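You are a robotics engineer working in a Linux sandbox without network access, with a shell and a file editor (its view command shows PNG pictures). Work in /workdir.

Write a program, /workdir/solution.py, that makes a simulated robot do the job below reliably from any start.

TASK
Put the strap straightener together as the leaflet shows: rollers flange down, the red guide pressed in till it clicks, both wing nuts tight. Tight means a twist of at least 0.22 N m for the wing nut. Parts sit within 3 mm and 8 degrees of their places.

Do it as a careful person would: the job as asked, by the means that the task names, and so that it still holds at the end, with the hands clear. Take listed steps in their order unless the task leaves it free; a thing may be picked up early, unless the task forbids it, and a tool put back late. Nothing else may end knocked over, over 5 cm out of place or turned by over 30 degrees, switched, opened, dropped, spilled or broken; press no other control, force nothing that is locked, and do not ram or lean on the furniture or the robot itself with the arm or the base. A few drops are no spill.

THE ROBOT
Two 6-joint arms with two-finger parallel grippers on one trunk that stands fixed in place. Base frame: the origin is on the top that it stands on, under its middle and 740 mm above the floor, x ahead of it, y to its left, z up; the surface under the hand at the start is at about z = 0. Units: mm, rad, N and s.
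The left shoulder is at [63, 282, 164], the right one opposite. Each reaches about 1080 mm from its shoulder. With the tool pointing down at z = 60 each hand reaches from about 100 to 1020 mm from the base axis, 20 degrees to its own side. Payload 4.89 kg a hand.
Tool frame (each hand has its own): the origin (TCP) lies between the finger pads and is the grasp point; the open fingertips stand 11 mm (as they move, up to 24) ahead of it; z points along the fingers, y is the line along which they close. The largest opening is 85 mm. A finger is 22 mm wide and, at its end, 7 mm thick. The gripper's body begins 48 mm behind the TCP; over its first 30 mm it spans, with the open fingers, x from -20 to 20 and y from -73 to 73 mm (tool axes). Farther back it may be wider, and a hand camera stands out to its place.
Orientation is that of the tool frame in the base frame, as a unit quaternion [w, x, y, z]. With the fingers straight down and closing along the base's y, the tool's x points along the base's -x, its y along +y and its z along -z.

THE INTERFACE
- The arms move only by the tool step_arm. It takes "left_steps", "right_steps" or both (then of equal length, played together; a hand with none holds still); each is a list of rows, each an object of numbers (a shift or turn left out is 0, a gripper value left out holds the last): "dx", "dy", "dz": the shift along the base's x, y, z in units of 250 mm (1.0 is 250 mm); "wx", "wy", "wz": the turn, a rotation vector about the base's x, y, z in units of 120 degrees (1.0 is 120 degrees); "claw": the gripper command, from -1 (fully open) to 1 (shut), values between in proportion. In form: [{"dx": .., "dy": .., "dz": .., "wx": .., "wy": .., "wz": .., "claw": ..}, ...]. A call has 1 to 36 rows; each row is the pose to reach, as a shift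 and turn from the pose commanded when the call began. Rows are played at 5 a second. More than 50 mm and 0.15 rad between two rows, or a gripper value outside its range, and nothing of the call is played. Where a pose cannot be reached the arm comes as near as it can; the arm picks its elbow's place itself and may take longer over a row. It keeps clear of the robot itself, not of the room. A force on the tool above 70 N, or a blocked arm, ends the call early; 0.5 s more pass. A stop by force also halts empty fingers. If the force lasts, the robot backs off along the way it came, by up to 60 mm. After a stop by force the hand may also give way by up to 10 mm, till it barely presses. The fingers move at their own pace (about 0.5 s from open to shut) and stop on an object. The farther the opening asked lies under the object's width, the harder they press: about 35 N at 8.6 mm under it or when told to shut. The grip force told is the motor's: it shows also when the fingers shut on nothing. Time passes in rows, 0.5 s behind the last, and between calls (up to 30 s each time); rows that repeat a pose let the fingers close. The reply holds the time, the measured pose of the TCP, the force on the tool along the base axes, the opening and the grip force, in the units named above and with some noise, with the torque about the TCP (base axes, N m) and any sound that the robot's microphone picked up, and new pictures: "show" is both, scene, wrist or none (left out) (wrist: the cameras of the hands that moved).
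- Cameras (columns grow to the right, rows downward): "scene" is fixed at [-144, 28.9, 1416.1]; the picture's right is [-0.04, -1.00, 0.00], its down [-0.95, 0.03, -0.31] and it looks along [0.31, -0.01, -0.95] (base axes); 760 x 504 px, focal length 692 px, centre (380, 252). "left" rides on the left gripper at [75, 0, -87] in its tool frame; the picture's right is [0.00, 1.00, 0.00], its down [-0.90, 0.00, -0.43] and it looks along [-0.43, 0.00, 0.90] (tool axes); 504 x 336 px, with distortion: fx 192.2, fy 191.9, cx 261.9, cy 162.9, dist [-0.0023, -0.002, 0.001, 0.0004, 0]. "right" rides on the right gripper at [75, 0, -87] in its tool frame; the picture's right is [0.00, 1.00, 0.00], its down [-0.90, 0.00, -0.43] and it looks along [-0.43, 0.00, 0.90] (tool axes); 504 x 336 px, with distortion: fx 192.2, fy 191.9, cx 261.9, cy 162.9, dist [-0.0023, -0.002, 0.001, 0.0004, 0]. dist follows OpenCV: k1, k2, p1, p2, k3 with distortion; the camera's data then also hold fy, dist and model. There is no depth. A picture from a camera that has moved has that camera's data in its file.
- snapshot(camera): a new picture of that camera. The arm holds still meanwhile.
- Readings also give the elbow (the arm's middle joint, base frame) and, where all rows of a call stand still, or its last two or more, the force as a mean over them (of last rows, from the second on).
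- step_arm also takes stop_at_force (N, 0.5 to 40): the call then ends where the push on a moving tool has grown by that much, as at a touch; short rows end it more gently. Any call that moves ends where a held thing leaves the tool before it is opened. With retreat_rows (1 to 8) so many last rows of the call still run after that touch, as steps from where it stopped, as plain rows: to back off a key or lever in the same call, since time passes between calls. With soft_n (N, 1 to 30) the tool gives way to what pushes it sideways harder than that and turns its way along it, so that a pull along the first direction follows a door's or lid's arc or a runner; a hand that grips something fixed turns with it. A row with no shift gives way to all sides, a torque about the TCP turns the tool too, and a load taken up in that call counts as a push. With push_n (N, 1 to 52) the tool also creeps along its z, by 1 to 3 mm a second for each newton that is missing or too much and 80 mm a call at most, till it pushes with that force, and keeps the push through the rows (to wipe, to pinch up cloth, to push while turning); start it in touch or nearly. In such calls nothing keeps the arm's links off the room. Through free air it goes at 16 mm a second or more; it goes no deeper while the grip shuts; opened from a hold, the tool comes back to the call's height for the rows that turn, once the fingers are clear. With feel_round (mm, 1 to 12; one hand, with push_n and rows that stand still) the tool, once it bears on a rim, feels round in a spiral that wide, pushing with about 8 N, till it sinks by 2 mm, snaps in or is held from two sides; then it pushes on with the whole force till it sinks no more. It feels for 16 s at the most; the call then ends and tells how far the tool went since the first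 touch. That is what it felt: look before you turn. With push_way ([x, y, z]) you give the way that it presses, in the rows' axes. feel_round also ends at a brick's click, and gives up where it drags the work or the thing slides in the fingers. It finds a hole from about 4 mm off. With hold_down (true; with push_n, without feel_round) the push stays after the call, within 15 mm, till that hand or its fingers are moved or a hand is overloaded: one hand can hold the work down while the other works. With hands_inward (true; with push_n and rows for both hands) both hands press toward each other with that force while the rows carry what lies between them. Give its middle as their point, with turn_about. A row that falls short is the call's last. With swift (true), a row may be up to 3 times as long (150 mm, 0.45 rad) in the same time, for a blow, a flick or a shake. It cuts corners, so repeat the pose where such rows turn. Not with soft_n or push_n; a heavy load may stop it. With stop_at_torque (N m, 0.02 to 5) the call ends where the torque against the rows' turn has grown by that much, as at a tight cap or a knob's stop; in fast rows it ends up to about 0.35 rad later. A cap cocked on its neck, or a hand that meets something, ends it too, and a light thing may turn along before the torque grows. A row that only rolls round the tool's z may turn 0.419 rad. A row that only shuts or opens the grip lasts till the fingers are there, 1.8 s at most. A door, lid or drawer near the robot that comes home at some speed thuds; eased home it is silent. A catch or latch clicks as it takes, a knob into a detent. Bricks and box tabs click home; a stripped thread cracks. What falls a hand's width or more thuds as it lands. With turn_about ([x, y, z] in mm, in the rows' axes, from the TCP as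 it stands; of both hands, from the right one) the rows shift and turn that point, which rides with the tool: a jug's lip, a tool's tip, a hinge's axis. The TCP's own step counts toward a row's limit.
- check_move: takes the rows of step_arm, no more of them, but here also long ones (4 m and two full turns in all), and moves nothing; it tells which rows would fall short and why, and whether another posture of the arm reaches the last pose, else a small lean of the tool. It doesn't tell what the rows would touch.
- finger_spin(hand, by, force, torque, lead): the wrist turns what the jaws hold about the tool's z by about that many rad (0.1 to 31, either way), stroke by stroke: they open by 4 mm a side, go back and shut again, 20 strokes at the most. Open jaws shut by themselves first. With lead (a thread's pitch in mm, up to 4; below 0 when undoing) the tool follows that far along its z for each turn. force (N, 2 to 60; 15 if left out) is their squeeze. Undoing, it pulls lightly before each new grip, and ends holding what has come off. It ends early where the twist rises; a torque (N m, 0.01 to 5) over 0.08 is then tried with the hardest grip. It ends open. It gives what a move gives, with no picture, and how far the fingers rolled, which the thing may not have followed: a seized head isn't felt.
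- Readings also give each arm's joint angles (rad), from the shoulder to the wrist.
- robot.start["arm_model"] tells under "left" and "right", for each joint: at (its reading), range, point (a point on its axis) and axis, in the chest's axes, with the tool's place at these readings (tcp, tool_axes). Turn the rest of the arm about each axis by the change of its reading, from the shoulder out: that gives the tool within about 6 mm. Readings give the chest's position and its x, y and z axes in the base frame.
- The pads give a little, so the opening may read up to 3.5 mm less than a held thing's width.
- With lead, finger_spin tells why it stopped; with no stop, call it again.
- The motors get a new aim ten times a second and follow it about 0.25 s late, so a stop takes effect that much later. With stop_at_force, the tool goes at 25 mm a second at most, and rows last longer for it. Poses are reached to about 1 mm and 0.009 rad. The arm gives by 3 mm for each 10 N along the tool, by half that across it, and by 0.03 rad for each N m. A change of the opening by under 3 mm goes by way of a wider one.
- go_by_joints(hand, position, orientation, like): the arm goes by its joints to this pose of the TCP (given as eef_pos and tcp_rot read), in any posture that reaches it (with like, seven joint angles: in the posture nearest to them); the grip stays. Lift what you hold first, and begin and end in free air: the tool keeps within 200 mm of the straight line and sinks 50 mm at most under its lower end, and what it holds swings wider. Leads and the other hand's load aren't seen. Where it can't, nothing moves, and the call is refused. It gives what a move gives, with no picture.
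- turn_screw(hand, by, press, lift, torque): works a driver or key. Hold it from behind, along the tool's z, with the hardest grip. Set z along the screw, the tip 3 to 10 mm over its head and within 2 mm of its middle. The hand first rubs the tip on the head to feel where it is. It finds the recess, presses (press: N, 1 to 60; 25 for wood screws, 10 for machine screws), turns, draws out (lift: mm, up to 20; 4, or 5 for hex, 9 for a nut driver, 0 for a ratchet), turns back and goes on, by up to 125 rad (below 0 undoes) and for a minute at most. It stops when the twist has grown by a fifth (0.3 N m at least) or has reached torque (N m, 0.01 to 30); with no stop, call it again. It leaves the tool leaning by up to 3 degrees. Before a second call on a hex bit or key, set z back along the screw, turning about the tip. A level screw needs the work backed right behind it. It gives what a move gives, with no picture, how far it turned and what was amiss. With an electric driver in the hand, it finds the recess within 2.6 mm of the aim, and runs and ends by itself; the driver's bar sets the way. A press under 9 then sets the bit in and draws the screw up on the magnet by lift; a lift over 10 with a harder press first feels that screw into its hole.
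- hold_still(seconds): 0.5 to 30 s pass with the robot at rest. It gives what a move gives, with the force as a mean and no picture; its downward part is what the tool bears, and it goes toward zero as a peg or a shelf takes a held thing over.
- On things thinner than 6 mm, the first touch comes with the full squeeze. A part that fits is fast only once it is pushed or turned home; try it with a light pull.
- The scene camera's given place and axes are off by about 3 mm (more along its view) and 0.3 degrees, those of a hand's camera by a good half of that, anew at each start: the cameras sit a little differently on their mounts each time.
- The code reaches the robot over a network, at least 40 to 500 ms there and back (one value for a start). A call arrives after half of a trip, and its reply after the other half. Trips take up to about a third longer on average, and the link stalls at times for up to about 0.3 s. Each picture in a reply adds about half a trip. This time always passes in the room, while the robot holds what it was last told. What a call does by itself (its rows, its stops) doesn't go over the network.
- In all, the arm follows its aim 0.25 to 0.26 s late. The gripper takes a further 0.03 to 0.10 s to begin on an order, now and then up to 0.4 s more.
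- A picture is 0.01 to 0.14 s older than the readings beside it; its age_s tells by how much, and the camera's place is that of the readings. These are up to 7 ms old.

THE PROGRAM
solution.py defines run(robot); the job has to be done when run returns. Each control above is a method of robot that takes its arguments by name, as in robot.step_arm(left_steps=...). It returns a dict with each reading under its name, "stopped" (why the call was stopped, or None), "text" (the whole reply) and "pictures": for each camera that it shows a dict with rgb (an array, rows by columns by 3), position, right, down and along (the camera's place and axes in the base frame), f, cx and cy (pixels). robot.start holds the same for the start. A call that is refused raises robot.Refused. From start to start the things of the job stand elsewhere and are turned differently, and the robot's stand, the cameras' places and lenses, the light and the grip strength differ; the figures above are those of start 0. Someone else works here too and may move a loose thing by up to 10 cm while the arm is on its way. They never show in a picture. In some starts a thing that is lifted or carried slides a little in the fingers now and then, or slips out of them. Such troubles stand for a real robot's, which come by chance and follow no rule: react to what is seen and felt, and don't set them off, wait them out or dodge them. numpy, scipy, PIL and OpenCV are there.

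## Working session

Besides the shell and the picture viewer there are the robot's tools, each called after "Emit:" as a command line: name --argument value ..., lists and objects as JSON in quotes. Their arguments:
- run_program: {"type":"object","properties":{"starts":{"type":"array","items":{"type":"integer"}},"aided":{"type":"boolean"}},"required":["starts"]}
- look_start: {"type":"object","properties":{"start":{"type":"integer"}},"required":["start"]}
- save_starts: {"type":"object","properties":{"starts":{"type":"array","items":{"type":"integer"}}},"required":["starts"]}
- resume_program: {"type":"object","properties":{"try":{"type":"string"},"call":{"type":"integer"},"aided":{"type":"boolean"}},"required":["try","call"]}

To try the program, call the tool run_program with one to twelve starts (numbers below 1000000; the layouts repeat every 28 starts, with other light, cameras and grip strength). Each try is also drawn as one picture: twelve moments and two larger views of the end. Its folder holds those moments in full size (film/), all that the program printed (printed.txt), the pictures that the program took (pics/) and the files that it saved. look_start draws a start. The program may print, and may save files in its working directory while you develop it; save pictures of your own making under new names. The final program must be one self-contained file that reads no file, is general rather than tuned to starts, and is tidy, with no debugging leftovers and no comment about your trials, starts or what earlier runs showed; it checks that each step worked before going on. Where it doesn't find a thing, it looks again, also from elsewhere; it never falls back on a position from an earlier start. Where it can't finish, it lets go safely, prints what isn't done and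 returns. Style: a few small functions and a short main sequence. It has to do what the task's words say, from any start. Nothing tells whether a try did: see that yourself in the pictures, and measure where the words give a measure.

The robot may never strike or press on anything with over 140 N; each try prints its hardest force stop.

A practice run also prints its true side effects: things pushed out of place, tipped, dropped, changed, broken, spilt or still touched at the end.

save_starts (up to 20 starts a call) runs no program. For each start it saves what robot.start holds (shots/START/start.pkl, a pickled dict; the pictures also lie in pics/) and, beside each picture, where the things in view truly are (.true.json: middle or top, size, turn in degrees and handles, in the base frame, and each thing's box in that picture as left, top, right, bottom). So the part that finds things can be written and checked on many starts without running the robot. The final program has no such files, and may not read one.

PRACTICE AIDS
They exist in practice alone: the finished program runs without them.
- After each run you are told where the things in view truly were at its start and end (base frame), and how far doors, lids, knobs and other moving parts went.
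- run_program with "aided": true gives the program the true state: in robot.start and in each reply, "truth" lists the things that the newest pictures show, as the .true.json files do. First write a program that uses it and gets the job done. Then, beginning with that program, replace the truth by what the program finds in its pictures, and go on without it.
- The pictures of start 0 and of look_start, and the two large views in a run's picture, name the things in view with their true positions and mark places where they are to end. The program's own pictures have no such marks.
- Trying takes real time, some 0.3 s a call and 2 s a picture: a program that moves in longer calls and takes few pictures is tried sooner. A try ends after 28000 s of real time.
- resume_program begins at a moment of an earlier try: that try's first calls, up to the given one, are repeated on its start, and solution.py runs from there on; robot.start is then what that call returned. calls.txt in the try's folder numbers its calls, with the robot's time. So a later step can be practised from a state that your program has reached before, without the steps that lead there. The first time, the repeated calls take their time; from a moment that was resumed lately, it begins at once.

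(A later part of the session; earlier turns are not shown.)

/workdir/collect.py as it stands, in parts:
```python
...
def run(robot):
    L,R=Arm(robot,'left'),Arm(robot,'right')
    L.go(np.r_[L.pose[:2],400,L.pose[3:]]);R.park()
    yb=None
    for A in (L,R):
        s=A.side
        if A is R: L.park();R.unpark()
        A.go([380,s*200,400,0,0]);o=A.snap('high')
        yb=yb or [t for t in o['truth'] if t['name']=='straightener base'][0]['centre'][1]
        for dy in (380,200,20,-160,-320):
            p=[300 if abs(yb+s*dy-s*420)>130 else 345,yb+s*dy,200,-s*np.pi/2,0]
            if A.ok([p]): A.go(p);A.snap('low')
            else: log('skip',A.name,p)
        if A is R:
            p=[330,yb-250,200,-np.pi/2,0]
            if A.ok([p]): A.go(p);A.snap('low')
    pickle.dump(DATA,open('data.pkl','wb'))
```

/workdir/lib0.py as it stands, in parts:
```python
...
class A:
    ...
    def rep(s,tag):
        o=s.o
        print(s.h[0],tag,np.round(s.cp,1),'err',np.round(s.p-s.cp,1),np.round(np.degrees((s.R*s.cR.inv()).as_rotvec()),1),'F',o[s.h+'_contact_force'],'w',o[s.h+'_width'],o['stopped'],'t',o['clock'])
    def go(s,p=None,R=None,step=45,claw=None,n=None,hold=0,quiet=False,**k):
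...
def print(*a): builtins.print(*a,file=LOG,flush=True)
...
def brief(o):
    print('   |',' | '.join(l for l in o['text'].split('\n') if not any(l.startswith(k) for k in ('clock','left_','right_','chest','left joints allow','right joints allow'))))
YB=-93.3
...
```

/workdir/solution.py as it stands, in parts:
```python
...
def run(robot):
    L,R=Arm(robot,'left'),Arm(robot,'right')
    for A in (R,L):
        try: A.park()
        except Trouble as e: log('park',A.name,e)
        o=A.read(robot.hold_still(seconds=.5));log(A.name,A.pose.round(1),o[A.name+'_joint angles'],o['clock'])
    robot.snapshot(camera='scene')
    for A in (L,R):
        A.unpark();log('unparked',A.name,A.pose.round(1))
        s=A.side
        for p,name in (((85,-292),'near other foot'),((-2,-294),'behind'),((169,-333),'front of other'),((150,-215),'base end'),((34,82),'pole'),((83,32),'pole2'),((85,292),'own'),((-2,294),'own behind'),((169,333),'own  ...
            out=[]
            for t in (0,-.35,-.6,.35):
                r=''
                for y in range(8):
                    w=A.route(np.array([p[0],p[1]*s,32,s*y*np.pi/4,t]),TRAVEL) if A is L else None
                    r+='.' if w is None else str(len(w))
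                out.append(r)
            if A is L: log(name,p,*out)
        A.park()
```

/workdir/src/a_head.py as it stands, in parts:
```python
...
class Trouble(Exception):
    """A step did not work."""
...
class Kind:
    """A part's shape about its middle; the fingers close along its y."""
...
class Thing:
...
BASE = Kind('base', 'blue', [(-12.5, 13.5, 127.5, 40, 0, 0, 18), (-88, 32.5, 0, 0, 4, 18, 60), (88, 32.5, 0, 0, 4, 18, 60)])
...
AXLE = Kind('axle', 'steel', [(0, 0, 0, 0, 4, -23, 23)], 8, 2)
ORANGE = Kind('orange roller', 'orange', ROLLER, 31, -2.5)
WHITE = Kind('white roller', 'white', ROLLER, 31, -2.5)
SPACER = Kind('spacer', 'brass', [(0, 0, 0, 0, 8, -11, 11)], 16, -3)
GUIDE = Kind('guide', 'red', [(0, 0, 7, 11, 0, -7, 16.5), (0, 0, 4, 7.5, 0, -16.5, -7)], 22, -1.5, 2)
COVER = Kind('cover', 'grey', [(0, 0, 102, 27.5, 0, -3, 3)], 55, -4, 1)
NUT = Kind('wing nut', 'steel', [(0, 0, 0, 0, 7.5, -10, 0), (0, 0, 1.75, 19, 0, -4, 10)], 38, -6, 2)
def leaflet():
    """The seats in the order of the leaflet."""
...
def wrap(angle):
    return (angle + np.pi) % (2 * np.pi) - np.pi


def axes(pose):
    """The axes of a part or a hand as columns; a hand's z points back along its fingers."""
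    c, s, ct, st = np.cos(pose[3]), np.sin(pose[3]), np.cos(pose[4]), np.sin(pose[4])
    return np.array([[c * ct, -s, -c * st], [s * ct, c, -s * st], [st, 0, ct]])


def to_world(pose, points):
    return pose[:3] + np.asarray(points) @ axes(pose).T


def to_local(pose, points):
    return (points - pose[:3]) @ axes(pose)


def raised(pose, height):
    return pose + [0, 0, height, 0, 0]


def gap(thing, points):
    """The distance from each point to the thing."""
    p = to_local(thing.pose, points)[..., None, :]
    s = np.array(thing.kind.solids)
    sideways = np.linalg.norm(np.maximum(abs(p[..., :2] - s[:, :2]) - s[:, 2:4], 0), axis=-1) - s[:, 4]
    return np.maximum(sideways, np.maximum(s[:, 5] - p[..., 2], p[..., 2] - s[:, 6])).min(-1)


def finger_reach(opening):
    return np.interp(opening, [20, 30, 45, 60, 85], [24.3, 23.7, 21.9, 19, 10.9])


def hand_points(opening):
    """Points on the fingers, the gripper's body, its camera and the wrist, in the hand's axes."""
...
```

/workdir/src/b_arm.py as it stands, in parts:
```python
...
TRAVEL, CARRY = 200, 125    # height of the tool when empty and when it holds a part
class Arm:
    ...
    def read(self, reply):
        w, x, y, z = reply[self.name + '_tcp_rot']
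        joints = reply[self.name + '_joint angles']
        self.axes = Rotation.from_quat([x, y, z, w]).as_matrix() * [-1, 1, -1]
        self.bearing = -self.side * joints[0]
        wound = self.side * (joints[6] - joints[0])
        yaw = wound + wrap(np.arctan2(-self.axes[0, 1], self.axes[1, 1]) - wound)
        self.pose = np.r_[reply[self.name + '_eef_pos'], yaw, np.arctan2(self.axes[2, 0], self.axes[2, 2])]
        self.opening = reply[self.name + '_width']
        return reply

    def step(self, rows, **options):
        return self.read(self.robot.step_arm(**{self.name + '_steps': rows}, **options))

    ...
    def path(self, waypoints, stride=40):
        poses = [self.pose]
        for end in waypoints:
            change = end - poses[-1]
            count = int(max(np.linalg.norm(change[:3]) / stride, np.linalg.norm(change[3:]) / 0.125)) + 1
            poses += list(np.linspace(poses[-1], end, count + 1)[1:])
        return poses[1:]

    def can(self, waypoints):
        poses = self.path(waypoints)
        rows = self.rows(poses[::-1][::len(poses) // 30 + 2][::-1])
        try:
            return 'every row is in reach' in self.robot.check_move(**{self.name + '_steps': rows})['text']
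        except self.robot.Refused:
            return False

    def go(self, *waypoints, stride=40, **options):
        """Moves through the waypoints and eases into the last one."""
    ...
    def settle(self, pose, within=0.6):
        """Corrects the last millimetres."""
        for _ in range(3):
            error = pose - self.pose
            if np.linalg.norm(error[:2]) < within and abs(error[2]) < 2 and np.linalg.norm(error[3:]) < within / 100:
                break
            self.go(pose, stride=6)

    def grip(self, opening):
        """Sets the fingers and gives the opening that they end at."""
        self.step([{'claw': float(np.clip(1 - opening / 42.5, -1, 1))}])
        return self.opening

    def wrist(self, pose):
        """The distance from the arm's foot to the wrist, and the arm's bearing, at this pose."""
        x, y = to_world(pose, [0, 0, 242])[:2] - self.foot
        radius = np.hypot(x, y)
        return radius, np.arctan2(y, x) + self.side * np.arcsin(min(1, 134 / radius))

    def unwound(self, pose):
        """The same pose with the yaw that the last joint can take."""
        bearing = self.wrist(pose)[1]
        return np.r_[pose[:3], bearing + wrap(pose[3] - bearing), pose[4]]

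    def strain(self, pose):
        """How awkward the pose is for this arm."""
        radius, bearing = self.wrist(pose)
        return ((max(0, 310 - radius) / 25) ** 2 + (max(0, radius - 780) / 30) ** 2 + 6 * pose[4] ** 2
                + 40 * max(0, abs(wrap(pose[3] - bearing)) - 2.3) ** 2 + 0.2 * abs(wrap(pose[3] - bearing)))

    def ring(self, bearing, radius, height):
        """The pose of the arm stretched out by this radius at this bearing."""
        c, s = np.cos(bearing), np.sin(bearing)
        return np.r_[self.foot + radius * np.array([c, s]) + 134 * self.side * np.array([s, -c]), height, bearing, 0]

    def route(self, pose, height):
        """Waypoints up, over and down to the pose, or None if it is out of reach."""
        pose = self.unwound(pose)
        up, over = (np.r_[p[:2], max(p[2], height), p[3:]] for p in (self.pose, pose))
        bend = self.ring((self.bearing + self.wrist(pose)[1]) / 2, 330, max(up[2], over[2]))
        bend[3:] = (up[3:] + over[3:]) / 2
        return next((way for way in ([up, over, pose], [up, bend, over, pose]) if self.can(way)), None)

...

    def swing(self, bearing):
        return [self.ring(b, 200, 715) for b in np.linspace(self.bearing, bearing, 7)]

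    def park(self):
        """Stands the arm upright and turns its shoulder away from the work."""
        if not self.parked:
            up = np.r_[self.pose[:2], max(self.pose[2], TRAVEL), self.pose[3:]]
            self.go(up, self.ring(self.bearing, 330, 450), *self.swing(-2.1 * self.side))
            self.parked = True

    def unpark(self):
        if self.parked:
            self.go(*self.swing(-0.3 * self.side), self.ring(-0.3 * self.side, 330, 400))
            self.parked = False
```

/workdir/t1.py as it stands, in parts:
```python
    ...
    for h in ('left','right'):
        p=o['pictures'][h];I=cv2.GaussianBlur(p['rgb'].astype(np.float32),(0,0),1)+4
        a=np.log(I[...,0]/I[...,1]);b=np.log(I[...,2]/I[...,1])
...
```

View /workdir/runs/016_start15/film.png

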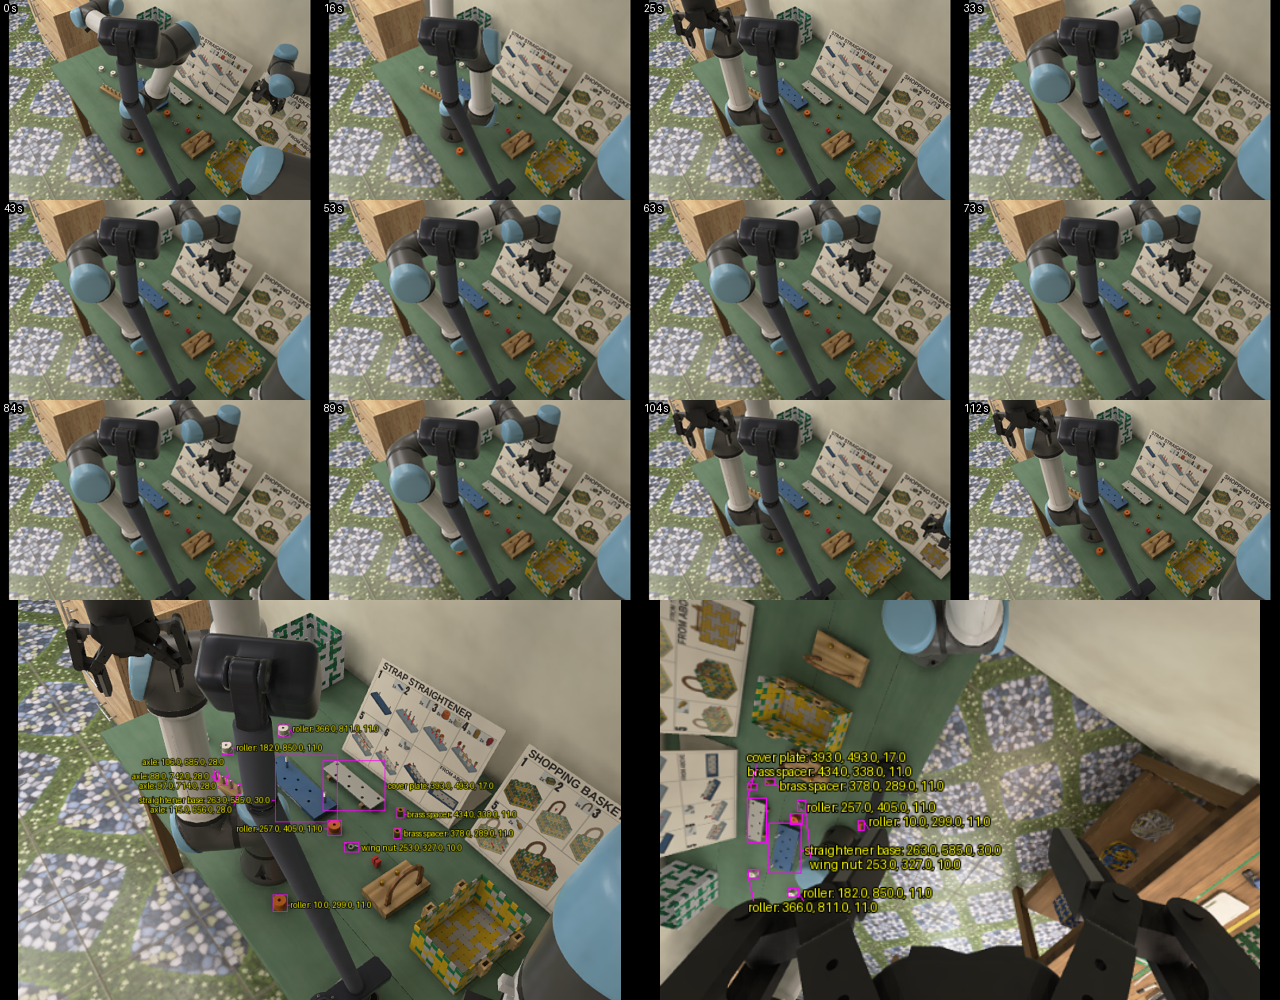

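```bash
cd /workdir; python3 - <<'E'
s=open('src/b_arm.py').read()
old=s[s.index("    def route(self"):s.index("    def swing(self")]
new='''    def route(self, poses, height):
        """Waypoints up, over and on through the poses, or None if they are out of reach."""
        turn = self.unwound(poses[-1]) - poses[-1]
        poses = [pose + turn for pose in poses]
        up, over = (np.r_[p[:2], max(p[2], height), p[3:]] for p in (self.pose, poses[0]))
        if np.linalg.norm(over - up) < 40 and np.linalg.norm(over[3:] - up[3:]) < 0.3:
            return poses if self.can(poses) else None
        bend = self.ring((self.bearing + self.wrist(over)[1]) / 2, 330, max(up[2], over[2]))
        bend[3:] = (up[3:] + over[3:]) / 2
        return next((way for way in ([up, over, *poses], [up, bend, over, *poses]) if self.can(way)), None)

    def travel(self, pose, height=TRAVEL):
        way = self.route([pose], height)
        if way is None:
            raise Trouble('out of reach')
        self.go(*way)

'''
s=s.replace(old,new)
s=s.replace("""            count = int(max(np.linalg.norm(change[:3]) / stride, np.linalg.norm(change[3:]) / 0.125)) + 1
""","""            count = int(max(np.linalg.norm(change[:3]) / stride, np.linalg.norm(change[3:]) / 0.125)) + 1
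""")
open('src/b_arm.py','w').write(s)
E
cat > src/d_job.py <<'E'

# ---------------------------------------------------------------- choosing grasps

TILTS = (0, -0.2, 0.2, -0.4, 0.4, -0.6, 0.6)


def backed(pose, distance):
    """The hand's pose, drawn back along its fingers."""
    return np.r_[to_world(pose, [0, 0, distance]), pose[3:]]


def hand_on(kind, pose, yaw, tilt):
    """The hand's pose that grips a part lying at this pose."""
    tips = to_world(pose, [0, 0, kind.bite])
    tips[2] = max(tips[2] + (pose[4] == 0) * max(0, 11 * abs(np.sin(tilt)) - 3), 1.5 + 11 * abs(np.sin(tilt)))
    return backed(np.r_[tips, yaw, tilt], finger_reach(kind.width))


def hand_for(goal, hold):
    """The hand's pose that brings the held part to the goal; hold is the part's pose in the hand."""
    pose = goal - np.r_[0, 0, 0, hold[3:]]
    pose[:3] -= axes(pose) @ hold[:3]
    return pose


def grasps(part, goal):
    """Pairs of hand poses, one to pick the part up and one to set it at the goal."""
    kind = part.kind
    yaws = np.arange(kind.turns) * 2 * np.pi / kind.turns
    for tilt in TILTS:
        for flip in ((0, np.pi) if kind.turns == 1 else (0,)):
            yield ([hand_on(kind, part.pose, part.pose[3] + flip + yaw, tilt) for yaw in yaws],
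                   [hand_on(kind, goal, goal[3] + flip + yaw, tilt) for yaw in yaws])


def ranked_grasps(bench, arm, part, goal):
    options = []
    for picks, places in grasps(part, goal):
        pick_costs = bench.crowding(picks, part.kind.width + 14, part, 0) + [arm.strain(p) for p in picks]
        place_costs = bench.crowding(places, part.kind.width + 5, part, 75) + [arm.strain(p) for p in places]
        pick_costs += [0.3 * abs(wrap(p[3] - arm.pose[3])) for p in picks]
        options += [(a + b + 0.3 * abs(arm.unwound(pick)[3] - arm.unwound(place)[3]), tuple(pick), tuple(place))
                    for a, pick in zip(pick_costs, picks) for b, place in zip(place_costs, places)]
    return sorted(option for option in options if option[0] < 120)


def plan(bench, part, goal):
    """The arm and the two hand poses for taking the part to the goal, or None."""
    options = {arm: ranked_grasps(bench, arm, part, goal) for arm in bench.arms}
    for arm in sorted((a for a in bench.arms if options[a]), key=lambda a: options[a][0][0] + 6 * a.parked):
        bench.use(arm)
        can_pick = lru_cache(None)(lambda p: arm.route([backed(np.array(p), 70), np.array(p)], TRAVEL))
        can_place = lru_cache(None)(lambda p: arm.route([raised(np.array(p), 60), np.array(p)], TRAVEL))
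        for _, pick, place in options[arm]:
            if can_pick(pick) and can_place(place):
                return arm, arm.unwound(np.array(pick)), arm.unwound(np.array(place))
    return None


# ---------------------------------------------------------------- the steps

def pick_up(bench, kind, goal):
    """Finds a loose part of this kind and lifts it.  Gives the arm, the part's pose in the hand and the yaw to set it at."""
    part = bench.find(kind)
    chosen = plan(bench, part, goal)
    if not chosen:
        raise Trouble('no grasp in reach')
    arm, pick, place = chosen
    arm.grip(kind.width + 14)
    arm.travel(backed(pick, 70))
    before = part.pose.copy()
    bench.refind(arm, part)
    if np.linalg.norm(part.pose[:3] - before[:3]) > 12:
        raise Trouble('the part is not where it was seen')
    turn = 0 if kind.turns > 2 else wrap((part.pose[3] - before[3]) * kind.turns) / kind.turns
    pick = hand_on(kind, part.pose, pick[3] + turn, pick[4])
    arm.go(backed(pick, 30), stride=20)
    arm.settle(backed(pick, 30), 1)
    arm.go(pick, stride=8, stop_at_force=8)
    arm.settle(pick, 1)
    hold = np.r_[to_local(arm.pose, part.pose[:3]) * [1, 0, 1], 0, -pick[4]]
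    bench.things.remove(part)
    if abs(arm.grip(0) - kind.width) > 3.5:
        raise Trouble('the fingers did not close on the part')
    bench.look(arm)
    arm.go(raised(arm.pose, 20), stride=10)
    arm.go(np.r_[arm.pose[:2], CARRY, arm.pose[3:]])
    return arm, hold, place[3] - goal[3]


def insert(bench, arm, hold, seat, turn):
    """Lowers the held part into its seat and lets go."""
    def seated():
        return arm.unwound(hand_for(bench.goal(seat) + [0, 0, 0, turn, 0], hold))
    arm.travel(np.r_[seated()[:2], CARRY, seated()[3:]], CARRY)
    for attempt in range(3):
        bench.refind_base(arm)
        hover = raised(seated(), seat.depth + 4)
        arm.go(hover, stride=15)
        arm.settle(hover)
        down = dict(push_way=[0, 0, -1])
        arm.step([{'dx': 0}] * int(seat.depth / 3 + 4), push_n=8, **down)
        if arm.pose[2] > seated()[2] + 2.5:
            arm.step([{'dx': 0}] * 4, push_n=10, feel_round=4 + attempt, **down)
        if seat.kind is GUIDE and arm.pose[2] < seated()[2] + 5:
            arm.step([{'dx': 0}] * 8, push_n=25, **down)
        if arm.pose[2] < seated()[2] + 4:
            return
        arm.step([{'dz': 0.08}])
        arm.go(np.r_[arm.pose[:2], CARRY, arm.pose[3:]])
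    raise Trouble('the part does not go in')


def tighten(arm):
    for _ in range(5):
        reply = arm.read(arm.robot.finger_spin(hand=arm.name, by=SPIN, lead=1.25, torque=0.35))
        if SPIN < 10 or 'rose to the torque' in (reply['stopped'] or ''):
            return
    raise Trouble('the nut does not come tight')


def withdraw(arm, opening):
    arm.grip(opening)
    arm.step([{'dz': dz / 250} for dz in (5, 12, 22, 35)])
    arm.go(np.r_[arm.pose[:2], max(CARRY, arm.pose[2]), arm.pose[3:]])


def fill(bench, seat):
    arm, hold, turn = pick_up(bench, seat.kind, bench.goal(seat))
    insert(bench, arm, hold, seat, turn)
    if seat.kind is NUT:
        tighten(arm)
    withdraw(arm, max(arm.opening, seat.kind.width + 5))
    seat.filled = True
    bench.refind_base(arm)


def run(robot):
    bench = Bench(robot)
    bench.survey()
    for seat in bench.seats:
        for attempt in range(3):
            try:
                fill(bench, seat)
                break
            except Trouble as trouble:
                print(f'{seat.kind.name}: {trouble}')
                arm = bench.arm
                withdraw(arm, arm.opening + 6)
                arm.grip(85)
                arm.go(np.r_[arm.pose[:2], TRAVEL, arm.pose[3:]])
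                bench.look(arm)
        else:
            print(f'Not done: {seat.kind.name} and what follows it.')
            break
    bench.arm.go(np.r_[bench.arm.pose[:2], TRAVEL, bench.arm.pose[3:]])
E
cat > src/c_aid.py <<'E'

SPIN=3.2
class View:
    def __init__(self, picture, arm):
        self.picture, self.arm = picture, arm
        self.pose, self.axes, self.opening = arm.pose.copy(), arm.axes.copy(), arm.opening
        rgb = cv2.GaussianBlur(picture['rgb'].astype(np.float32), (0, 0), 0.8) + 4
        tint = np.log(rgb[..., ::2] / rgb[..., 1:2])
        table = np.median(tint[np.linalg.norm(tint - [-0.2, -0.24], axis=-1) < 0.13], axis=0)
        self.table = cv2.erode(cv2.medianBlur(np.uint8(np.linalg.norm(tint - table, axis=-1) < 0.1), 3), np.ones((3, 3)))

    def project(self, points):
        p = self.picture
        local = (points - p['position']) @ np.array([p['right'], p['down'], p['along']]).T
        return local[..., :2] / np.maximum(local[..., 2:], 1) * [p['f'], p['fy']] + [p['cx'], p['cy']]

    def sees_through(self, points):
        col, row = np.moveaxis(np.clip(self.project(points), 0, [503, 335]).astype(int), -1, 0)
        return (self.table[row, col] > 0) & (col % 503 > 0) & (row % 335 > 0)

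POST = Kind('robot', 'dark', [(0, 0, 0, 0, 55, 0, 900), (60, 420, 0, 0, 85, 0, 240), (60, -420, 0, 0, 85, 0, 240)])
NAMES={'axle':AXLE,'brass spacer':SPACER,'cover plate':COVER,'wing nut':NUT,'strap guide':GUIDE}
class Bench:
    def __init__(self, robot):
        self.robot, self.views, self.things, self.seats = robot, [], [], leaflet()
        self.arms = Arm(robot, 'left'), Arm(robot, 'right')
        self.arm, self.base = None, None

    def use(self, arm):
        for other in self.arms:
            if other is not arm:
                other.park()
        arm.unpark()
        self.arm = arm

    def goal(self, seat):
        return np.r_[to_world(self.base.pose, seat.at), self.base.pose[3:]]

    def crowding(self, poses, opening, part, above):
        points = np.array([to_world(pose, hand_points(opening)) for pose in poses])
        things = [t for t in self.things if t is not part] + [self.base, Thing(POST, np.zeros(5))]
        things += [Thing(s.kind, self.goal(s)) for s in self.seats if s.filled and s.kind is not COVER]
        nearest = np.min([gap(thing, points).min(1) for thing in things], axis=0)
        seen = np.any([view.sees_through(points) for view in self.views[:12] + self.views[-6:]], axis=0)
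        return 0.6 * np.maximum(0, 7 - nearest) ** 2 + 0.25 * (~seen & (points[..., 2] > above)).sum(1)

    def look(self, arm):
        o = self.robot.snapshot(camera=arm.name)
        view = View(o['pictures'][arm.name], arm); self.views.append(view); view.truth=o['truth']
        for t in o['truth']:
            c=np.array(t['centre']);yaw=np.radians(t['yaw'])
            if t['name']=='straightener base':
                pose=np.r_[c[:2],0,yaw,0];pose[:3]=to_world(pose,[12.5,-13.5,0]);self.base=Thing(BASE,pose)
        for t in o['truth']:
            c=np.array(t['centre']);yaw=np.radians(t['yaw']);kind=NAMES.get(t['name'],GUIDE if 'guide' in t['name'] else None)
            if t['name']=='roller':
                u,v=np.clip(view.project(c+[0,0,8]),6,[497,329]).astype(int);px=view.picture['rgb'][v-5:v+6,u-5:u+6].reshape(-1,3).astype(float)
                px=px[px[:,0]>np.maximum(px[:,1]*.98,70)]
                if len(px)<30: continue
                kind=ORANGE if np.median(px[:,0]/(px[:,2]+1))>1.8 else WHITE
            if kind is None or self.base is None: continue
            if np.linalg.norm(to_local(arm.pose,c)-[0,0,-20])<35: continue
            l=to_local(self.base.pose,c)
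            if abs(l[0]+12.5)<130 and abs(l[1]-13.5)<40: continue
            if t['tilt']>15: continue
            if kind is NUT: yaw+=np.pi/2
            if kind is COVER:
                def dark(y):
                    P=to_world(np.r_[c,y,0],[(88,16.5,3),(-88,16.5,3),(28,11,3),(-28,11,3),(0,-16,3),(56,-16,3),(-56,-16,3)])
                    uv=view.project(P).round().astype(int)
                    return np.array([view.picture['rgb'][v,u,0] if 0<=u<504 and 0<=v<190 else np.nan for u,v in uv],float)
                a,b=dark(yaw),dark(yaw+np.pi)
                if np.isfinite(a-b).sum()<2: continue
                if np.nanmean(a-b)>0: yaw+=np.pi
            pose=np.r_[c[:2],{AXLE:28 if c[2]>25 else 23,ORANGE:10.5,WHITE:10.5,GUIDE:16.5}.get(kind,c[2]),yaw,0]
            old=[x for x in self.things if x.kind is kind and np.linalg.norm(x.pose[:2]-c[:2])<12]
            if old: old[0].pose=pose;old[0].seen=view
            else: self.things.append(Thing(kind,pose));self.things[-1].seen=view
        return view

    def survey(self):
        arm=self.arms[0];self.use(arm);s=arm.side
        arm.travel(np.array([330,s*250,400,-s*np.pi/2,0]),400);self.look(arm)
        if self.base is None: arm.travel(np.array([330,s*500,400,-s*np.pi/2,0]),400);self.look(arm)
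        if self.base is None: arm.travel(np.array([330,-s*50,400,-s*np.pi/2,0]),400);self.look(arm)
        middle=to_world(self.base.pose,[-12.5,13.5,0])
        for dy in (420,250,80,-90,-260):
            y=middle[1]+s*dy
            p=np.array([max(290,arm.foot[0]+np.sqrt(max(0,285**2-(y-arm.foot[1])**2))),y,220,-s*np.pi/2,0])
            try: arm.travel(p);self.look(arm)
            except Trouble as e: log('survey',p,e)
        for turn,h in ((np.pi/2,130),(-np.pi/2,130),(0,170),(np.pi,170)):
            p=np.r_[middle[:2],h,self.base.pose[3]+turn,0];p[:3]=to_world(p,[30,0,0])
            try: arm.travel(p,170);self.look(arm)
            except Trouble as e: log('calib',p,e)
        log('found',[(t.kind.name,t.pose[:2].round().tolist()) for t in self.things])

    def find(self, kind):
        c=[t for t in self.things if t.kind is kind]
        if not c:
            for arm in self.arms[::-1]:
                self.use(arm)
                for y in (0,200,-200,380,-380):
                    try: arm.travel(np.array([260,self.base.pose[1]+y,230,-arm.side*np.pi/2,0]));self.look(arm)
                    except Trouble as e: pass
                    c=[t for t in self.things if t.kind is kind]
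                    if c: return c[0]
            raise Trouble('not found')
        return min(c,key=lambda t:np.linalg.norm(t.pose[:2]-self.base.pose[:2]))

    def refind(self, arm, part):
        view=self.look(arm)
        if part.seen is not view:
            self.things.remove(part);raise Trouble('gone')

    def refind_base(self, arm):
        view=self.look(arm)
        sp=[np.array(t['centre']) for t in view.truth if t['name']=='brass spacer' and t['centre'][2]>25 and t['centre'][2]<33]
        if len(sp)==2:
            d=sp[0]-sp[1];self.base.pose[3]+=wrap(2*(np.arctan2(d[1],d[0])-self.base.pose[3]))/2
E
cat > src/z_dev.py <<'E'

import pickle,sys,time
LOG=open('log.txt','w');DATA=[];CLOCK=[0]
def log(*a): print('%6.1f'%CLOCK[0],*a,file=LOG,flush=True)
def f1(a): return np.round(np.r_[a[:3],np.degrees(a[3:])],1).tolist()
def caller():
    f=sys._getframe(2);out=[]
    while f:
        n=f.f_code.co_name
        if n not in ('run','_run','<module>','<lambda>','<genexpr>','wrapped') and f.f_code.co_filename.endswith('solution.py'): out.append(n)
        f=f.f_back
    return '/'.join(out[::-1])
class Spy:
    def __init__(s,r): s.r=r;s.start=r.start;s.Refused=r.Refused;s.last={};s.checks=0
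    def __getattr__(s,name):
        def wrapped(**k):
            o=getattr(s.r,name)(**k);CLOCK[0]=o.get('clock',CLOCK[0])
            if name=='check_move': s.checks+=1;return o
            if name=='snapshot':
                h=k['camera'];p=dict(o['pictures'][h]);p['rgb']=cv2.imencode('.png',p['rgb'])[1]
                DATA.append(dict(tag=caller(),hand=h,pic=p,truth=o.get('truth'),reply=s.last,clock=CLOCK[0]))
                held=''
                if s.last and h!='scene':
                    A=Arm(s,h);A.read(s.last)
                    held=[(t['name'],np.round(to_local(A.pose,np.array(t['centre'])),1).tolist(),t['tilt'],round(t['yaw']-np.degrees(A.pose[3]))) for t in o.get('truth') or [] if np.linalg.norm(to_local(A.pose,np.array(t['centre']))-[0,0,-20])<25]
                    held=(f1(A.pose),held)
                log('PIC',len(DATA)-1,caller(),held);return o
            s.last={a:b for a,b in o.items() if a!='pictures'}
            h=k.get('hand') or ('left' if 'left_steps' in k else 'right')
            opts={a:b for a,b in k.items() if not a.endswith('_steps')}
            extra=[l for l in o['text'].split('\n') if not l.startswith(('clock','left_','right_','chest','stopped in','stops so','hardest')) and 'joints allow' not in l]
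            if o['stopped'] or extra or set(opts)-{'stop_at_force'} or 'grip' in caller():
                log(h[0],caller(),opts,o[h+'_eef_pos'],'w',o[h+'_width'],'F',o[h+'_contact_force'],(o['stopped'] or '').replace('the commanded pose is now the measured one',''),*extra)
            return o
        return wrapped
_plan=plan
def plan(bench,part,goal):
    n=bench.robot.checks;r=_plan(bench,part,goal);log('PLAN',part.kind.name,f1(part.pose),r and (r[0].name,f1(r[1]),f1(r[2])),'checks',bench.robot.checks-n);return r
_init=Trouble.__init__
def _tinit(s,*a): _init(s,*a);log('TROUBLE',caller(),*a)
Trouble.__init__=_tinit
_run=run
def run(robot):
    try: _run(Spy(robot))
    finally: pickle.dump(DATA,open('data.pkl','wb'));log('END')
E
grep -h -o '"name": "[^"]*"' shots/*/pics/*.true.json | sort | uniq -c; cat src/a_head.py src/b_arm.py src/c_aid.py src/d_job.py src/z_dev.py > solution.py; python3 -c "import solution"; rm -f log.txt
```

```text
      3 "name": "axle holder"
    237 "name": "axle"
      9 "name": "basket handle"
    150 "name": "brass spacer"
     81 "name": "cover plate"
     60 "name": "leaflet"
     33 "name": "plate rest"
    399 "name": "roller"
      3 "name": "shopping basket"
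     84 "name": "straightener base"
     60 "name": "strap guide"
    144 "name": "wing nut"
     45 "name": "woven hamper"
```

Emit:
run_program --starts '[0]' --aided true

```text
start 0: the program ran to its end; ended at 925 s after 520 calls; force stops 0; side effects: none; picture: runs/017_start0/film.png
truly, at the start (base frame, mm): straightener base middle [264.0, -31.0, 30.0], turned -93.0 degrees; axle middle [197.0, 259.0, 28.0], turned -89.0 degrees; roller middle [117.0, 26.0, 11.0], turned -136.0 degrees; roller middle [147.0, -238.0, 11.0], turned -100.0 degrees; axle middle [199.0, 199.0, 28.0], turned -89.0 degrees; roller middle [410.0, 146.0, 11.0], turned 153.0 degrees; roller middle [385.0, -323.0, 11.0], turned -19.0 degrees; roller middle [551.0, 156.0, 11.0], turned 13.0 degrees; brass spacer middle [89.0, -220.0, 11.0], turned 48.0 degrees; brass spacer middle [148.0, -156.0, 11.0], turned -176.0 degrees; cover plate middle [368.0, -47.0, 17.0], turned -88.0 degrees; wing nut middle [230.0, -255.0, 10.0], turned -148.0 degrees; wing nut middle [386.0, -223.0, 10.0], turned 141.0 degrees; strap guide middle [438.0, -66.0, 17.0], turned 20.0 degrees; woven hamper middle [600.0, 400.0, 90.0], turned -85.0 degrees; leaflet middle [581.0, -100.0, 133.0], turned -86.0 degrees
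truly, at the end (base frame, mm): straightener base middle [264.0, -31.0, 30.0], turned -93.0 degrees; roller middle [253.0, 13.0, 29.0], turned -124.0 degrees; roller middle [250.0, -43.0, 29.0], turned 121.0 degrees; roller middle [247.0, -98.0, 29.0], turned -64.0 degrees; cover plate middle [266.0, -43.0, 43.0], turned -93.0 degrees; wing nut middle [230.0, -255.0, 10.0], turned -148.0 degrees; wing nut middle [386.0, -223.0, 10.0], turned 141.0 degrees; strap guide middle [270.0, 81.0, 25.0], turned -93.0 degrees; basket handle middle [260.0, -465.0, 65.0], turned -90.0 degrees; brass pin middle [235.0, -415.0, 23.0], turned -90.0 degrees; brass pin middle [285.0, -415.0, 23.0], turned -90.0 degrees; handle holder middle [260.0, -440.0, 12.0], turned -90.0 degrees; shopping basket middle [290.0, -640.0, 55.0], turned -90.0 degrees; leaflet middle [609.0, -640.0, 133.0], turned -90.0 degrees; plate rest middle [367.0, -47.0, 7.0], turned -88.0 degrees
white roller: gone
white roller: gone
cover: the part does not go in
cover: not found
cover: not found
Not done: cover and what follows it.
```

```bash
cd /workdir; ./lg 017 | sed 's/fill\///; s/pick_up/pk/; s/insert/in/; s/, .push_way.: .0, 0, -1.//; s/stopped in row//' | grep -v 'grip/step\|refind/look' | cut -c1-230 | head -130
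```

```text
  15.0 PIC 0 survey/look ([329.0, 249.1, 399.9, -89.8, 0.1], [])
  18.7 PIC 1 survey/look ([345.9, 388.9, 220.1, -89.9, -0.1], [])
  22.3 PIC 2 survey/look ([283.9, 219.6, 219.8, -90.3, -0.1], [])
  25.8 PIC 3 survey/look ([293.8, 49.5, 220.3, -89.8, 0.2], [])
  29.3 PIC 4 survey/look ([288.1, -121.4, 220.7, -89.8, 0.2], [])
  32.8 PIC 5 survey/look ([292.6, -287.0, 217.9, -90.4, -0.1], [])
  38.1 PIC 6 survey/look ([294.4, -36.2, 130.9, -2.9, -0.2], [])
  38.1 TROUBLE survey/travel out of reach
  38.1 calib [234.04111396 -29.42992131 130.          -3.19395253   0.        ] out of reach
  43.5 PIC 7 survey/look ([261.9, -61.7, 170.1, -92.8, 0.1], [])
  51.9 PIC 8 survey/look ([264.9, -0.7, 169.0, 87.0, -0.0], [])
  51.9 found [('axle', [197.0, 259.0]), ('white roller', [117.0, 26.0]), ('axle', [198.0, 229.0]), ('orange roller', [147.0, -238.0]), ('axle', [199.0, 199.0]), ('white roller', [410.0, 146.0]), ('axle', [199.0, 169.0]), ('orange 
  51.9 PLAN axle [200.0, 139.0, 28.0, -89.0, 0.0] ('left', [200.0, 139.0, 54.3, 61.0, 0.0], [252.8, 13.1, 56.3, 72.0, 0.0]) checks 2
  68.3 PIC 10 pk/look ([200.3, 139.4, 53.6, 60.7, -0.3], [('axle', [-0.4, 0.1, -25.6], 0, -149)])
  76.1 PIC 11 in/refind_base/look ([256.6, 13.2, 123.8, 72.2, -0.1], [('axle', [-0.0, -0.4, -25.8], 0, -149)])
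  82.9 l in/step {'push_n': 8} [253.8, 12.9, 55.4] w 8.3 F [-1.8, 2.3, 10.8] 
  87.8 PIC 12 refind_base/look ([253.3, 13.3, 124.0, 71.8, -0.0], [])
  87.8 PLAN axle [199.0, 169.0, 28.0, -89.0, 0.0] ('left', [199.0, 169.0, 54.3, 76.0, 0.0], [278.3, -16.2, 56.3, 87.0, 0.0]) checks 2
 106.2 PIC 14 pk/look ([198.3, 169.8, 53.4, 75.9, 0.4], [('axle', [-0.1, 0.3, -25.4], 1, -164)])
 114.6 PIC 15 in/refind_base/look ([276.5, -16.3, 124.8, 86.9, 0.1], [('axle', [-0.7, -0.5, -26.8], 0, -165)])
 123.5 l in/step {'push_n': 8} [278.8, -17.2, 67.6] w 7.6 F [-0.3, 1.9, 8.7] 
 127.6 l in/step {'push_n': 10, 'feel_round': 4} [278.9, -15.6, 56.6] w 7.6 F [-0.4, 0.3, 1.5] SANK;  the left tool went since the first touch: [-0.2, 1.4, -10.9]
 132.1 PIC 16 refind_base/look ([278.0, -14.9, 124.6, 87.0, 0.0], [])
 132.1 PLAN axle [198.0, 200.0, 28.0, -89.0, 0.0] ('left', [198.1, 195.2, 53.8, -89.0, -11.5], [250.9, -47.5, 55.8, -78.0, -11.5]) checks 2
 153.0 PIC 18 pk/look ([199.0, 195.2, 53.6, -89.1, -11.5], [('axle', [0.4, 0.1, -26.0], 0, 0), ('axle holder', [4.0, -0.9, -43.7], 0, 0)])
 161.4 PIC 19 in/refind_base/look ([251.8, -48.1, 128.5, -78.3, -11.5], [('axle', [0.0, 0.3, -26.0], 0, 0)])
 172.3 l in/step {'push_n': 8} [251.3, -47.4, 55.8] w 8.2 F [-1.4, 2.6, 8.8] 
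 177.4 PIC 20 refind_base/look ([251.4, -47.5, 125.2, -78.0, -11.4], [])
 177.4 PLAN axle [197.0, 230.0, 28.0, -89.0, 0.0] ('left', [198.3, 225.4, 53.8, -74.0, -11.5], [280.0, -73.6, 55.8, -18.0, -11.5]) checks 2
 190.3 PIC 22 pk/look ([197.7, 225.0, 54.1, -73.6, -11.8], [('axle', [0.2, -0.2, -26.6], 0, -15)])
 198.9 PIC 23 in/refind_base/look ([282.7, -70.1, 124.1, -18.0, -11.6], [('axle', [0.2, 0.5, -26.6], 0, -15)])
 209.8 l in/step {'push_n': 8} [280.8, -73.4, 64.1] w 7.5 F [-1.5, 0.4, -0.7] 
 216.6 l in/step {'push_n': 10, 'feel_round': 4} [280.5, -74.5, 55.7] w 7.5 F [0.4, 3.3, 1.3] SANK;  the left tool went since the first touch: [-0.4, -1.2, 0.0]
 221.1 PIC 24 refind_base/look ([280.2, -74.9, 126.6, -17.3, -11.7], [])
 221.1 PLAN axle [196.0, 260.0, 28.0, -88.0, 0.0] ('left', [196.3, 250.5, 53.7, -88.0, -22.9], [253.3, -105.7, 55.7, -48.0, -22.9]) checks 2
 238.7 PIC 26 pk/look ([195.8, 250.1, 54.1, -88.3, -23.0], [('axle', [1.1, 0.5, -27.9], 0, 0)])
 247.7 PIC 27 in/refind_base/look ([252.7, -105.9, 124.3, -47.8, -22.8], [('axle', [1.3, -0.3, -28.0], 0, 0)])
 258.6 l in/step {'push_n': 8} [253.4, -105.9, 56.4] w 8.0 F [3.7, 0.3, 1.0] 
 263.3 PIC 28 refind_base/look ([254.1, -105.8, 125.7, -48.3, -23.0], [])
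 263.3 PLAN white roller [117.0, 26.0, 10.5, -136.0, 0.0] ('left', [125.0, 30.5, 31.0, -151.0, 22.9], [259.6, 19.3, 49.0, -138.0, 22.9]) checks 2
 284.7 PIC 30 pk/look ([124.6, 31.3, 30.4, -151.2, 23.2], [('roller', [0.4, 0.1, -21.3], 0, 14)])
 292.7 PIC 31 in/refind_base/look ([258.2, 14.4, 125.6, -137.9, 22.8], [('roller', [-0.0, -0.2, -21.3], 1, 15)])
 303.0 l in/step {'push_n': 8} [259.6, 19.4, 50.0] w 32.0 F [0.7, 0.2, 0.3] 
 307.9 PIC 32 refind_base/look ([259.0, 19.7, 124.8, -138.4, 23.2], [])
 307.9 PLAN orange roller [147.0, -238.0, 10.5, -100.0, 0.0] ('left', [150.0, -234.4, 31.1, -130.0, 11.5], [276.2, -12.1, 49.1, -63.0, 11.5]) checks 2
 323.3 PIC 34 pk/look ([150.8, -233.9, 31.3, -130.2, 11.7], [('roller', [1.3, -0.3, -21.0], 0, 30)])
 332.3 PIC 35 in/refind_base/look ([274.0, -11.9, 123.8, -62.9, 11.1], [('roller', [1.8, 0.4, -21.5], 1, 30)])
 344.6 l in/step {'push_n': 8} [275.3, -10.8, 49.2] w 31.1 F [-1.3, 1.5, 8.6] 
 349.7 PIC 36 refind_base/look ([274.7, -10.6, 125.4, -62.9, 11.6], [])
 349.7 PLAN white roller [147.0, -238.0, 10.5, -100.0, 0.0] ('left', [150.0, -234.4, 31.1, -130.0, 11.5], [252.4, -38.8, 49.1, -123.0, 11.5]) checks 2
 356.6 TROUBLE pk/refind gone
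 364.5 PIC 38 look ([158.9, -223.1, 199.1, -130.0, 11.0], [])
 364.5 PLAN white roller [410.0, 146.0, 10.5, 153.0, 0.0] ('left', [409.8, 150.7, 31.1, -87.0, 11.5], [252.4, -38.8, 49.1, -123.0, 11.5]) checks 2
 380.9 PIC 40 pk/look ([408.7, 150.7, 30.9, -87.0, 11.5], [('roller', [0.6, 0.1, -20.4], 0, 240)])
 389.5 PIC 41 in/refind_base/look ([253.7, -40.1, 125.0, -122.9, 11.3], [('roller', [0.7, -0.2, -20.5], 0, 240)])
 399.7 l in/step {'push_n': 8} [252.4, -38.6, 48.8] w 31.5 F [-1.1, 0.7, 5.0] 
 405.1 PIC 42 refind_base/look ([251.7, -38.6, 124.5, -122.9, 11.3], [])
 405.1 PLAN orange roller [385.0, -323.0, 10.5, -19.0, 0.0] ('left', [382.9, -318.8, 31.1, -64.0, 11.5], [273.2, -68.0, 49.1, -63.0, 11.5]) checks 2
 419.1 PIC 44 pk/look ([382.8, -319.5, 31.1, -64.0, 11.5], [('roller', [-0.4, -0.5, -20.4], 0, 44)])
 427.6 PIC 45 in/refind_base/look ([274.5, -67.2, 122.2, -62.9, 11.6], [('roller', [-0.9, 0.1, -20.4], 0, 44)])
 440.2 l in/step {'push_n': 8} [273.4, -69.0, 83.9] w 31.6 F [0.4, 0.2, 7.8] 
 452.3 l in/step {'push_n': 10, 'feel_round': 4} [274.8, -69.4, 49.3] w 31.6 F [-0.6, 1.1, 0.6] SANK;  the left tool went since the first touch: [1.4, -0.5, -34.6]
 457.0 PIC 46 refind_base/look ([274.6, -69.4, 123.7, -63.0, 10.0], [])
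 457.0 PLAN white roller [385.0, -323.0, 10.5, -19.0, 0.0] ('left', [382.9, -318.8, 31.1, -64.0, 11.5], [249.5, -94.8, 49.1, -123.0, 11.5]) checks 2
 463.3 TROUBLE pk/refind gone
 471.2 PIC 48 look ([378.0, -306.0, 200.1, -63.9, 11.6], [])
 471.2 PLAN white roller [551.0, 156.0, 10.5, 13.0, 0.0] ('left', [547.8, 159.4, 31.1, -47.0, 11.5], [249.5, -94.8, 49.1, -123.0, 11.5]) checks 2
 487.7 PIC 50 pk/look ([547.7, 159.4, 30.5, -46.5, 11.5], [('roller', [0.7, 0.1, -20.1], 0, 60)])
 497.1 PIC 51 in/refind_base/look ([249.5, -95.2, 124.1, -123.1, 11.4], [('roller', [0.5, -0.0, -20.6], 0, 59)])
 509.4 l in/step {'push_n': 8} [249.8, -94.2, 48.6] w 31.8 F [-1.3, 0.9, 11.1] 
 514.6 PIC 52 refind_base/look ([249.7, -94.4, 125.9, -123.2, 11.7], [])
 514.6 PLAN spacer [148.0, -156.0, 11.0, -176.0, 0.0] ('left', [151.2, -152.4, 31.8, -131.0, 11.5], [287.2, 48.2, 49.8, -93.0, 11.5]) checks 2
 532.6 PIC 54 pk/look ([151.3, -152.2, 33.0, -131.4, 11.3], [('brass spacer', [0.6, 0.0, -22.6], 0, -44)])
 541.1 PIC 55 in/refind_base/look ([287.4, 48.7, 122.3, -93.2, 11.2], [('brass spacer', [0.3, -0.1, -22.8], 0, -44)])
 553.8 l in/step {'push_n': 8} [287.9, 48.4, 50.9] w 16.6 F [-1.6, 1.6, 8.5] 
 559.0 PIC 56 refind_base/look ([287.8, 49.3, 124.3, -92.7, 11.2], [])
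 559.0 PLAN spacer [89.0, -220.0, 11.0, 48.0, 0.0] ('left', [92.2, -216.4, 31.8, -132.0, 11.5], [274.5, -128.8, 49.8, -48.0, 11.5]) checks 2
 573.9 PIC 58 pk/look ([91.8, -215.7, 32.2, -132.0, 11.5], [('brass spacer', [0.0, 0.1, -21.6], 0, 180)])
 583.5 PIC 59 in/refind_base/look ([273.8, -127.8, 124.5, -48.0, 11.3], [('brass spacer', [0.2, 0.2, -22.0], 0, 180)])
 596.1 l in/step {'push_n': 8} [272.6, -129.4, 92.4] w 16.0 F [-0.8, -1.1, 7.0] 
 601.4 l in/step {'push_n': 10, 'feel_round': 4} [274.9, -129.2, 50.4] w 16.0 F [-0.4, 0.4, 0.7] SANK;  the left tool went since the first touch: [2.2, 0.3, -41.9]
 605.8 PIC 60 refind_base/look ([274.9, -128.9, 124.4, -48.0, 11.0], [])
 605.8 PLAN guide [438.0, -66.0, 16.5, 20.0, 0.0] ('left', [438.0, -66.0, 39.2, 20.0, 0.0], [270.4, 80.3, 47.7, -93.3, 0.0]) checks 2
 624.9 PIC 62 pk/look ([438.2, -65.7, 37.9, 20.3, 0.3], [('strap guide', [-0.4, -0.2, -20.9], 0, 0)])
 635.2 PIC 63 in/refind_base/look ([267.1, 80.3, 122.2, -93.0, -0.2], [])
 646.3 l in/step {'push_n': 8} [269.9, 80.1, 45.8] w 21.8 F [-1.5, 0.8, 4.1]  heard: snap
 648.5 l in/step {'push_n': 25} [270.0, 80.1, 45.8] w 21.8 F [-7.5, 4.3, 22.2] 
 653.8 PIC 64 refind_base/look ([269.9, 80.0, 124.8, -93.2, -0.0], [])
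 653.8 PLAN cover [368.0, -47.0, 17.0, -88.0, 0.0] ('left', [367.7, -39.2, 32.7, -88.0, 22.9], [266.3, -35.9, 58.7, -93.3, 22.9]) checks 2
 667.9 PIC 66 pk/look ([368.1, -38.9, 32.5, -87.9, 23.0], [('cover plate', [1.4, -0.4, -17.4], 0, 0), ('plate rest', [-2.5, -1.4, -26.6], 0, 0)])
 675.7 PIC 67 in/refind_base/look ([265.0, -36.7, 127.9, -93.0, 22.8], [('cover plate', [-0.8, -0.6, -23.4], 2, 0)])
 685.1 l in/step {'push_n': 8} [266.1, -35.5, 69.0] w 55.0 F [2.7, 2.5, -0.5] 
 690.7 l in/step {'push_n': 10, 'feel_round': 4} [266.8, -34.3, 64.7] w 55.0 F [-1.1, -1.2, -0.7] SANK;  the left tool went since the first touch: [0.5, 1.2, -0.2]
 693.8 PIC 68 in/refind_base/look ([265.4, -35.0, 124.9, -94.9, 23.4], [('cover plate', [-1.4, 0.3, -23.3], 1, 2)])
 705.1 l in/step {'push_n': 8} [266.0, -34.9, 70.1] w 54.9 F [7.4, -3.6, 0.6] 
 711.4 l in/step {'push_n': 10, 'feel_round': 5} [267.8, -34.5, 64.6] w 54.9 F [-0.1, 0.7, 0.0] SANK;  the left tool went since the first touch: [1.6, 0.4, -0.3]
 714.4 PIC 69 in/refind_base/look ([268.4, -34.4, 125.4, -91.4, 23.3], [('cover plate', [-1.5, -0.2, -22.7], 1, -2)])
 721.6 l in/step {'push_n': 8} [266.9, -34.7, 84.2] w 54.9 F [-1.1, -1.7, 5.4] 
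 725.5 l in/step {'push_n': 10, 'feel_round': 6} [267.2, -35.0, 64.4] w 54.9 F [-0.1, -0.1, 0.1] SANK;  the left tool went since the first touch: [0.3, -0.6, -19.8]
 728.5 TROUBLE in the part does not go in
 736.0 PIC 70 look ([267.5, -35.7, 199.4, -91.2, 23.3], [])
 755.8 PIC 71 pk/find/look ([260.9, -40.3, 232.9, 90.2, 0.2], [])
 759.3 PIC 72 pk/find/look ([256.9, 154.5, 227.9, 90.1, -0.1], [])
 763.8 PIC 73 pk/find/look ([262.8, -240.8, 231.6, 89.6, -0.1], [])
 769.4 PIC 74 pk/find/look ([262.6, 337.1, 228.9, 90.2, -0.1], [])
 775.7 PIC 75 pk/find/look ([254.1, -423.2, 227.8, 90.2, -0.1], [])
 800.7 PIC 76 pk/find/look ([258.1, -41.0, 227.8, -89.8, -0.0], [])
 804.2 PIC 77 pk/find/look ([261.8, 156.1, 232.3, -89.8, 0.0], [])
 808.8 PIC 78 pk/find/look ([260.9, -243.2, 229.5, -89.8, -0.0], [])
 814.3 PIC 79 pk/find/look ([260.1, 339.8, 230.8, -90.3, 0.0], [])
 821.0 PIC 80 pk/find/look ([258.9, -424.6, 229.0, -89.8, 0.0], [])
 821.0 TROUBLE pk/find not found
 823.1 l withdraw/step {} [258.8, -423.1, 233.9] w 85.3 F [0.3, -0.1, -0.1]  left hand out of reach, approached as far as the arm can: row 2 (row 2: joint 3 at its end (1 is at the shoulder); short by 8.0 mm and 0.0 rad)
 828.0 PIC 81 look ([258.1, -423.4, 199.9, -89.8, 0.0], [])
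 849.7 PIC 82 pk/find/look ([260.2, -44.0, 229.5, 89.9, 0.2], [])
 853.4 PIC 83 pk/find/look ([260.8, 159.4, 230.8, 89.8, -0.2], [])
 858.1 PIC 84 pk/find/look ([259.0, -242.5, 229.0, 90.0, 0.1], [])
 863.7 PIC 85 pk/find/look ([258.9, 337.6, 228.9, 90.2, 0.1], [])
 870.2 PIC 86 pk/find/look ([260.0, -425.7, 234.3, 90.0, 0.1], [])
 895.2 PIC 87 pk/find/look ([261.3, -45.1, 230.0, -89.7, 0.2], [])
 898.9 PIC 88 pk/find/look ([260.4, 157.2, 226.9, -90.2, -0.1], [])
 903.5 PIC 89 pk/find/look ([257.6, -241.2, 231.1, -90.2, -0.1], [])
 909.0 PIC 90 pk/find/look ([260.3, 335.5, 231.0, -89.9, 0.1], [])
 915.4 PIC 91 pk/find/look ([262.0, -420.1, 230.3, -89.9, 0.1], [])
 915.4 TROUBLE pk/find not found
 917.6 l withdraw/step {} [259.8, -420.7, 241.5] w 85.3 F [0.1, -0.7, -0.4]  left hand out of reach, approached as far as the arm can: row 3 (row 3: joint 3 at its end (1 is at the shoulder); short by 11.0 mm and 0.0 rad)
 922.6 PIC 92 look ([259.8, -419.5, 199.3, -89.8, 0.2], [])
 924.9 END
```

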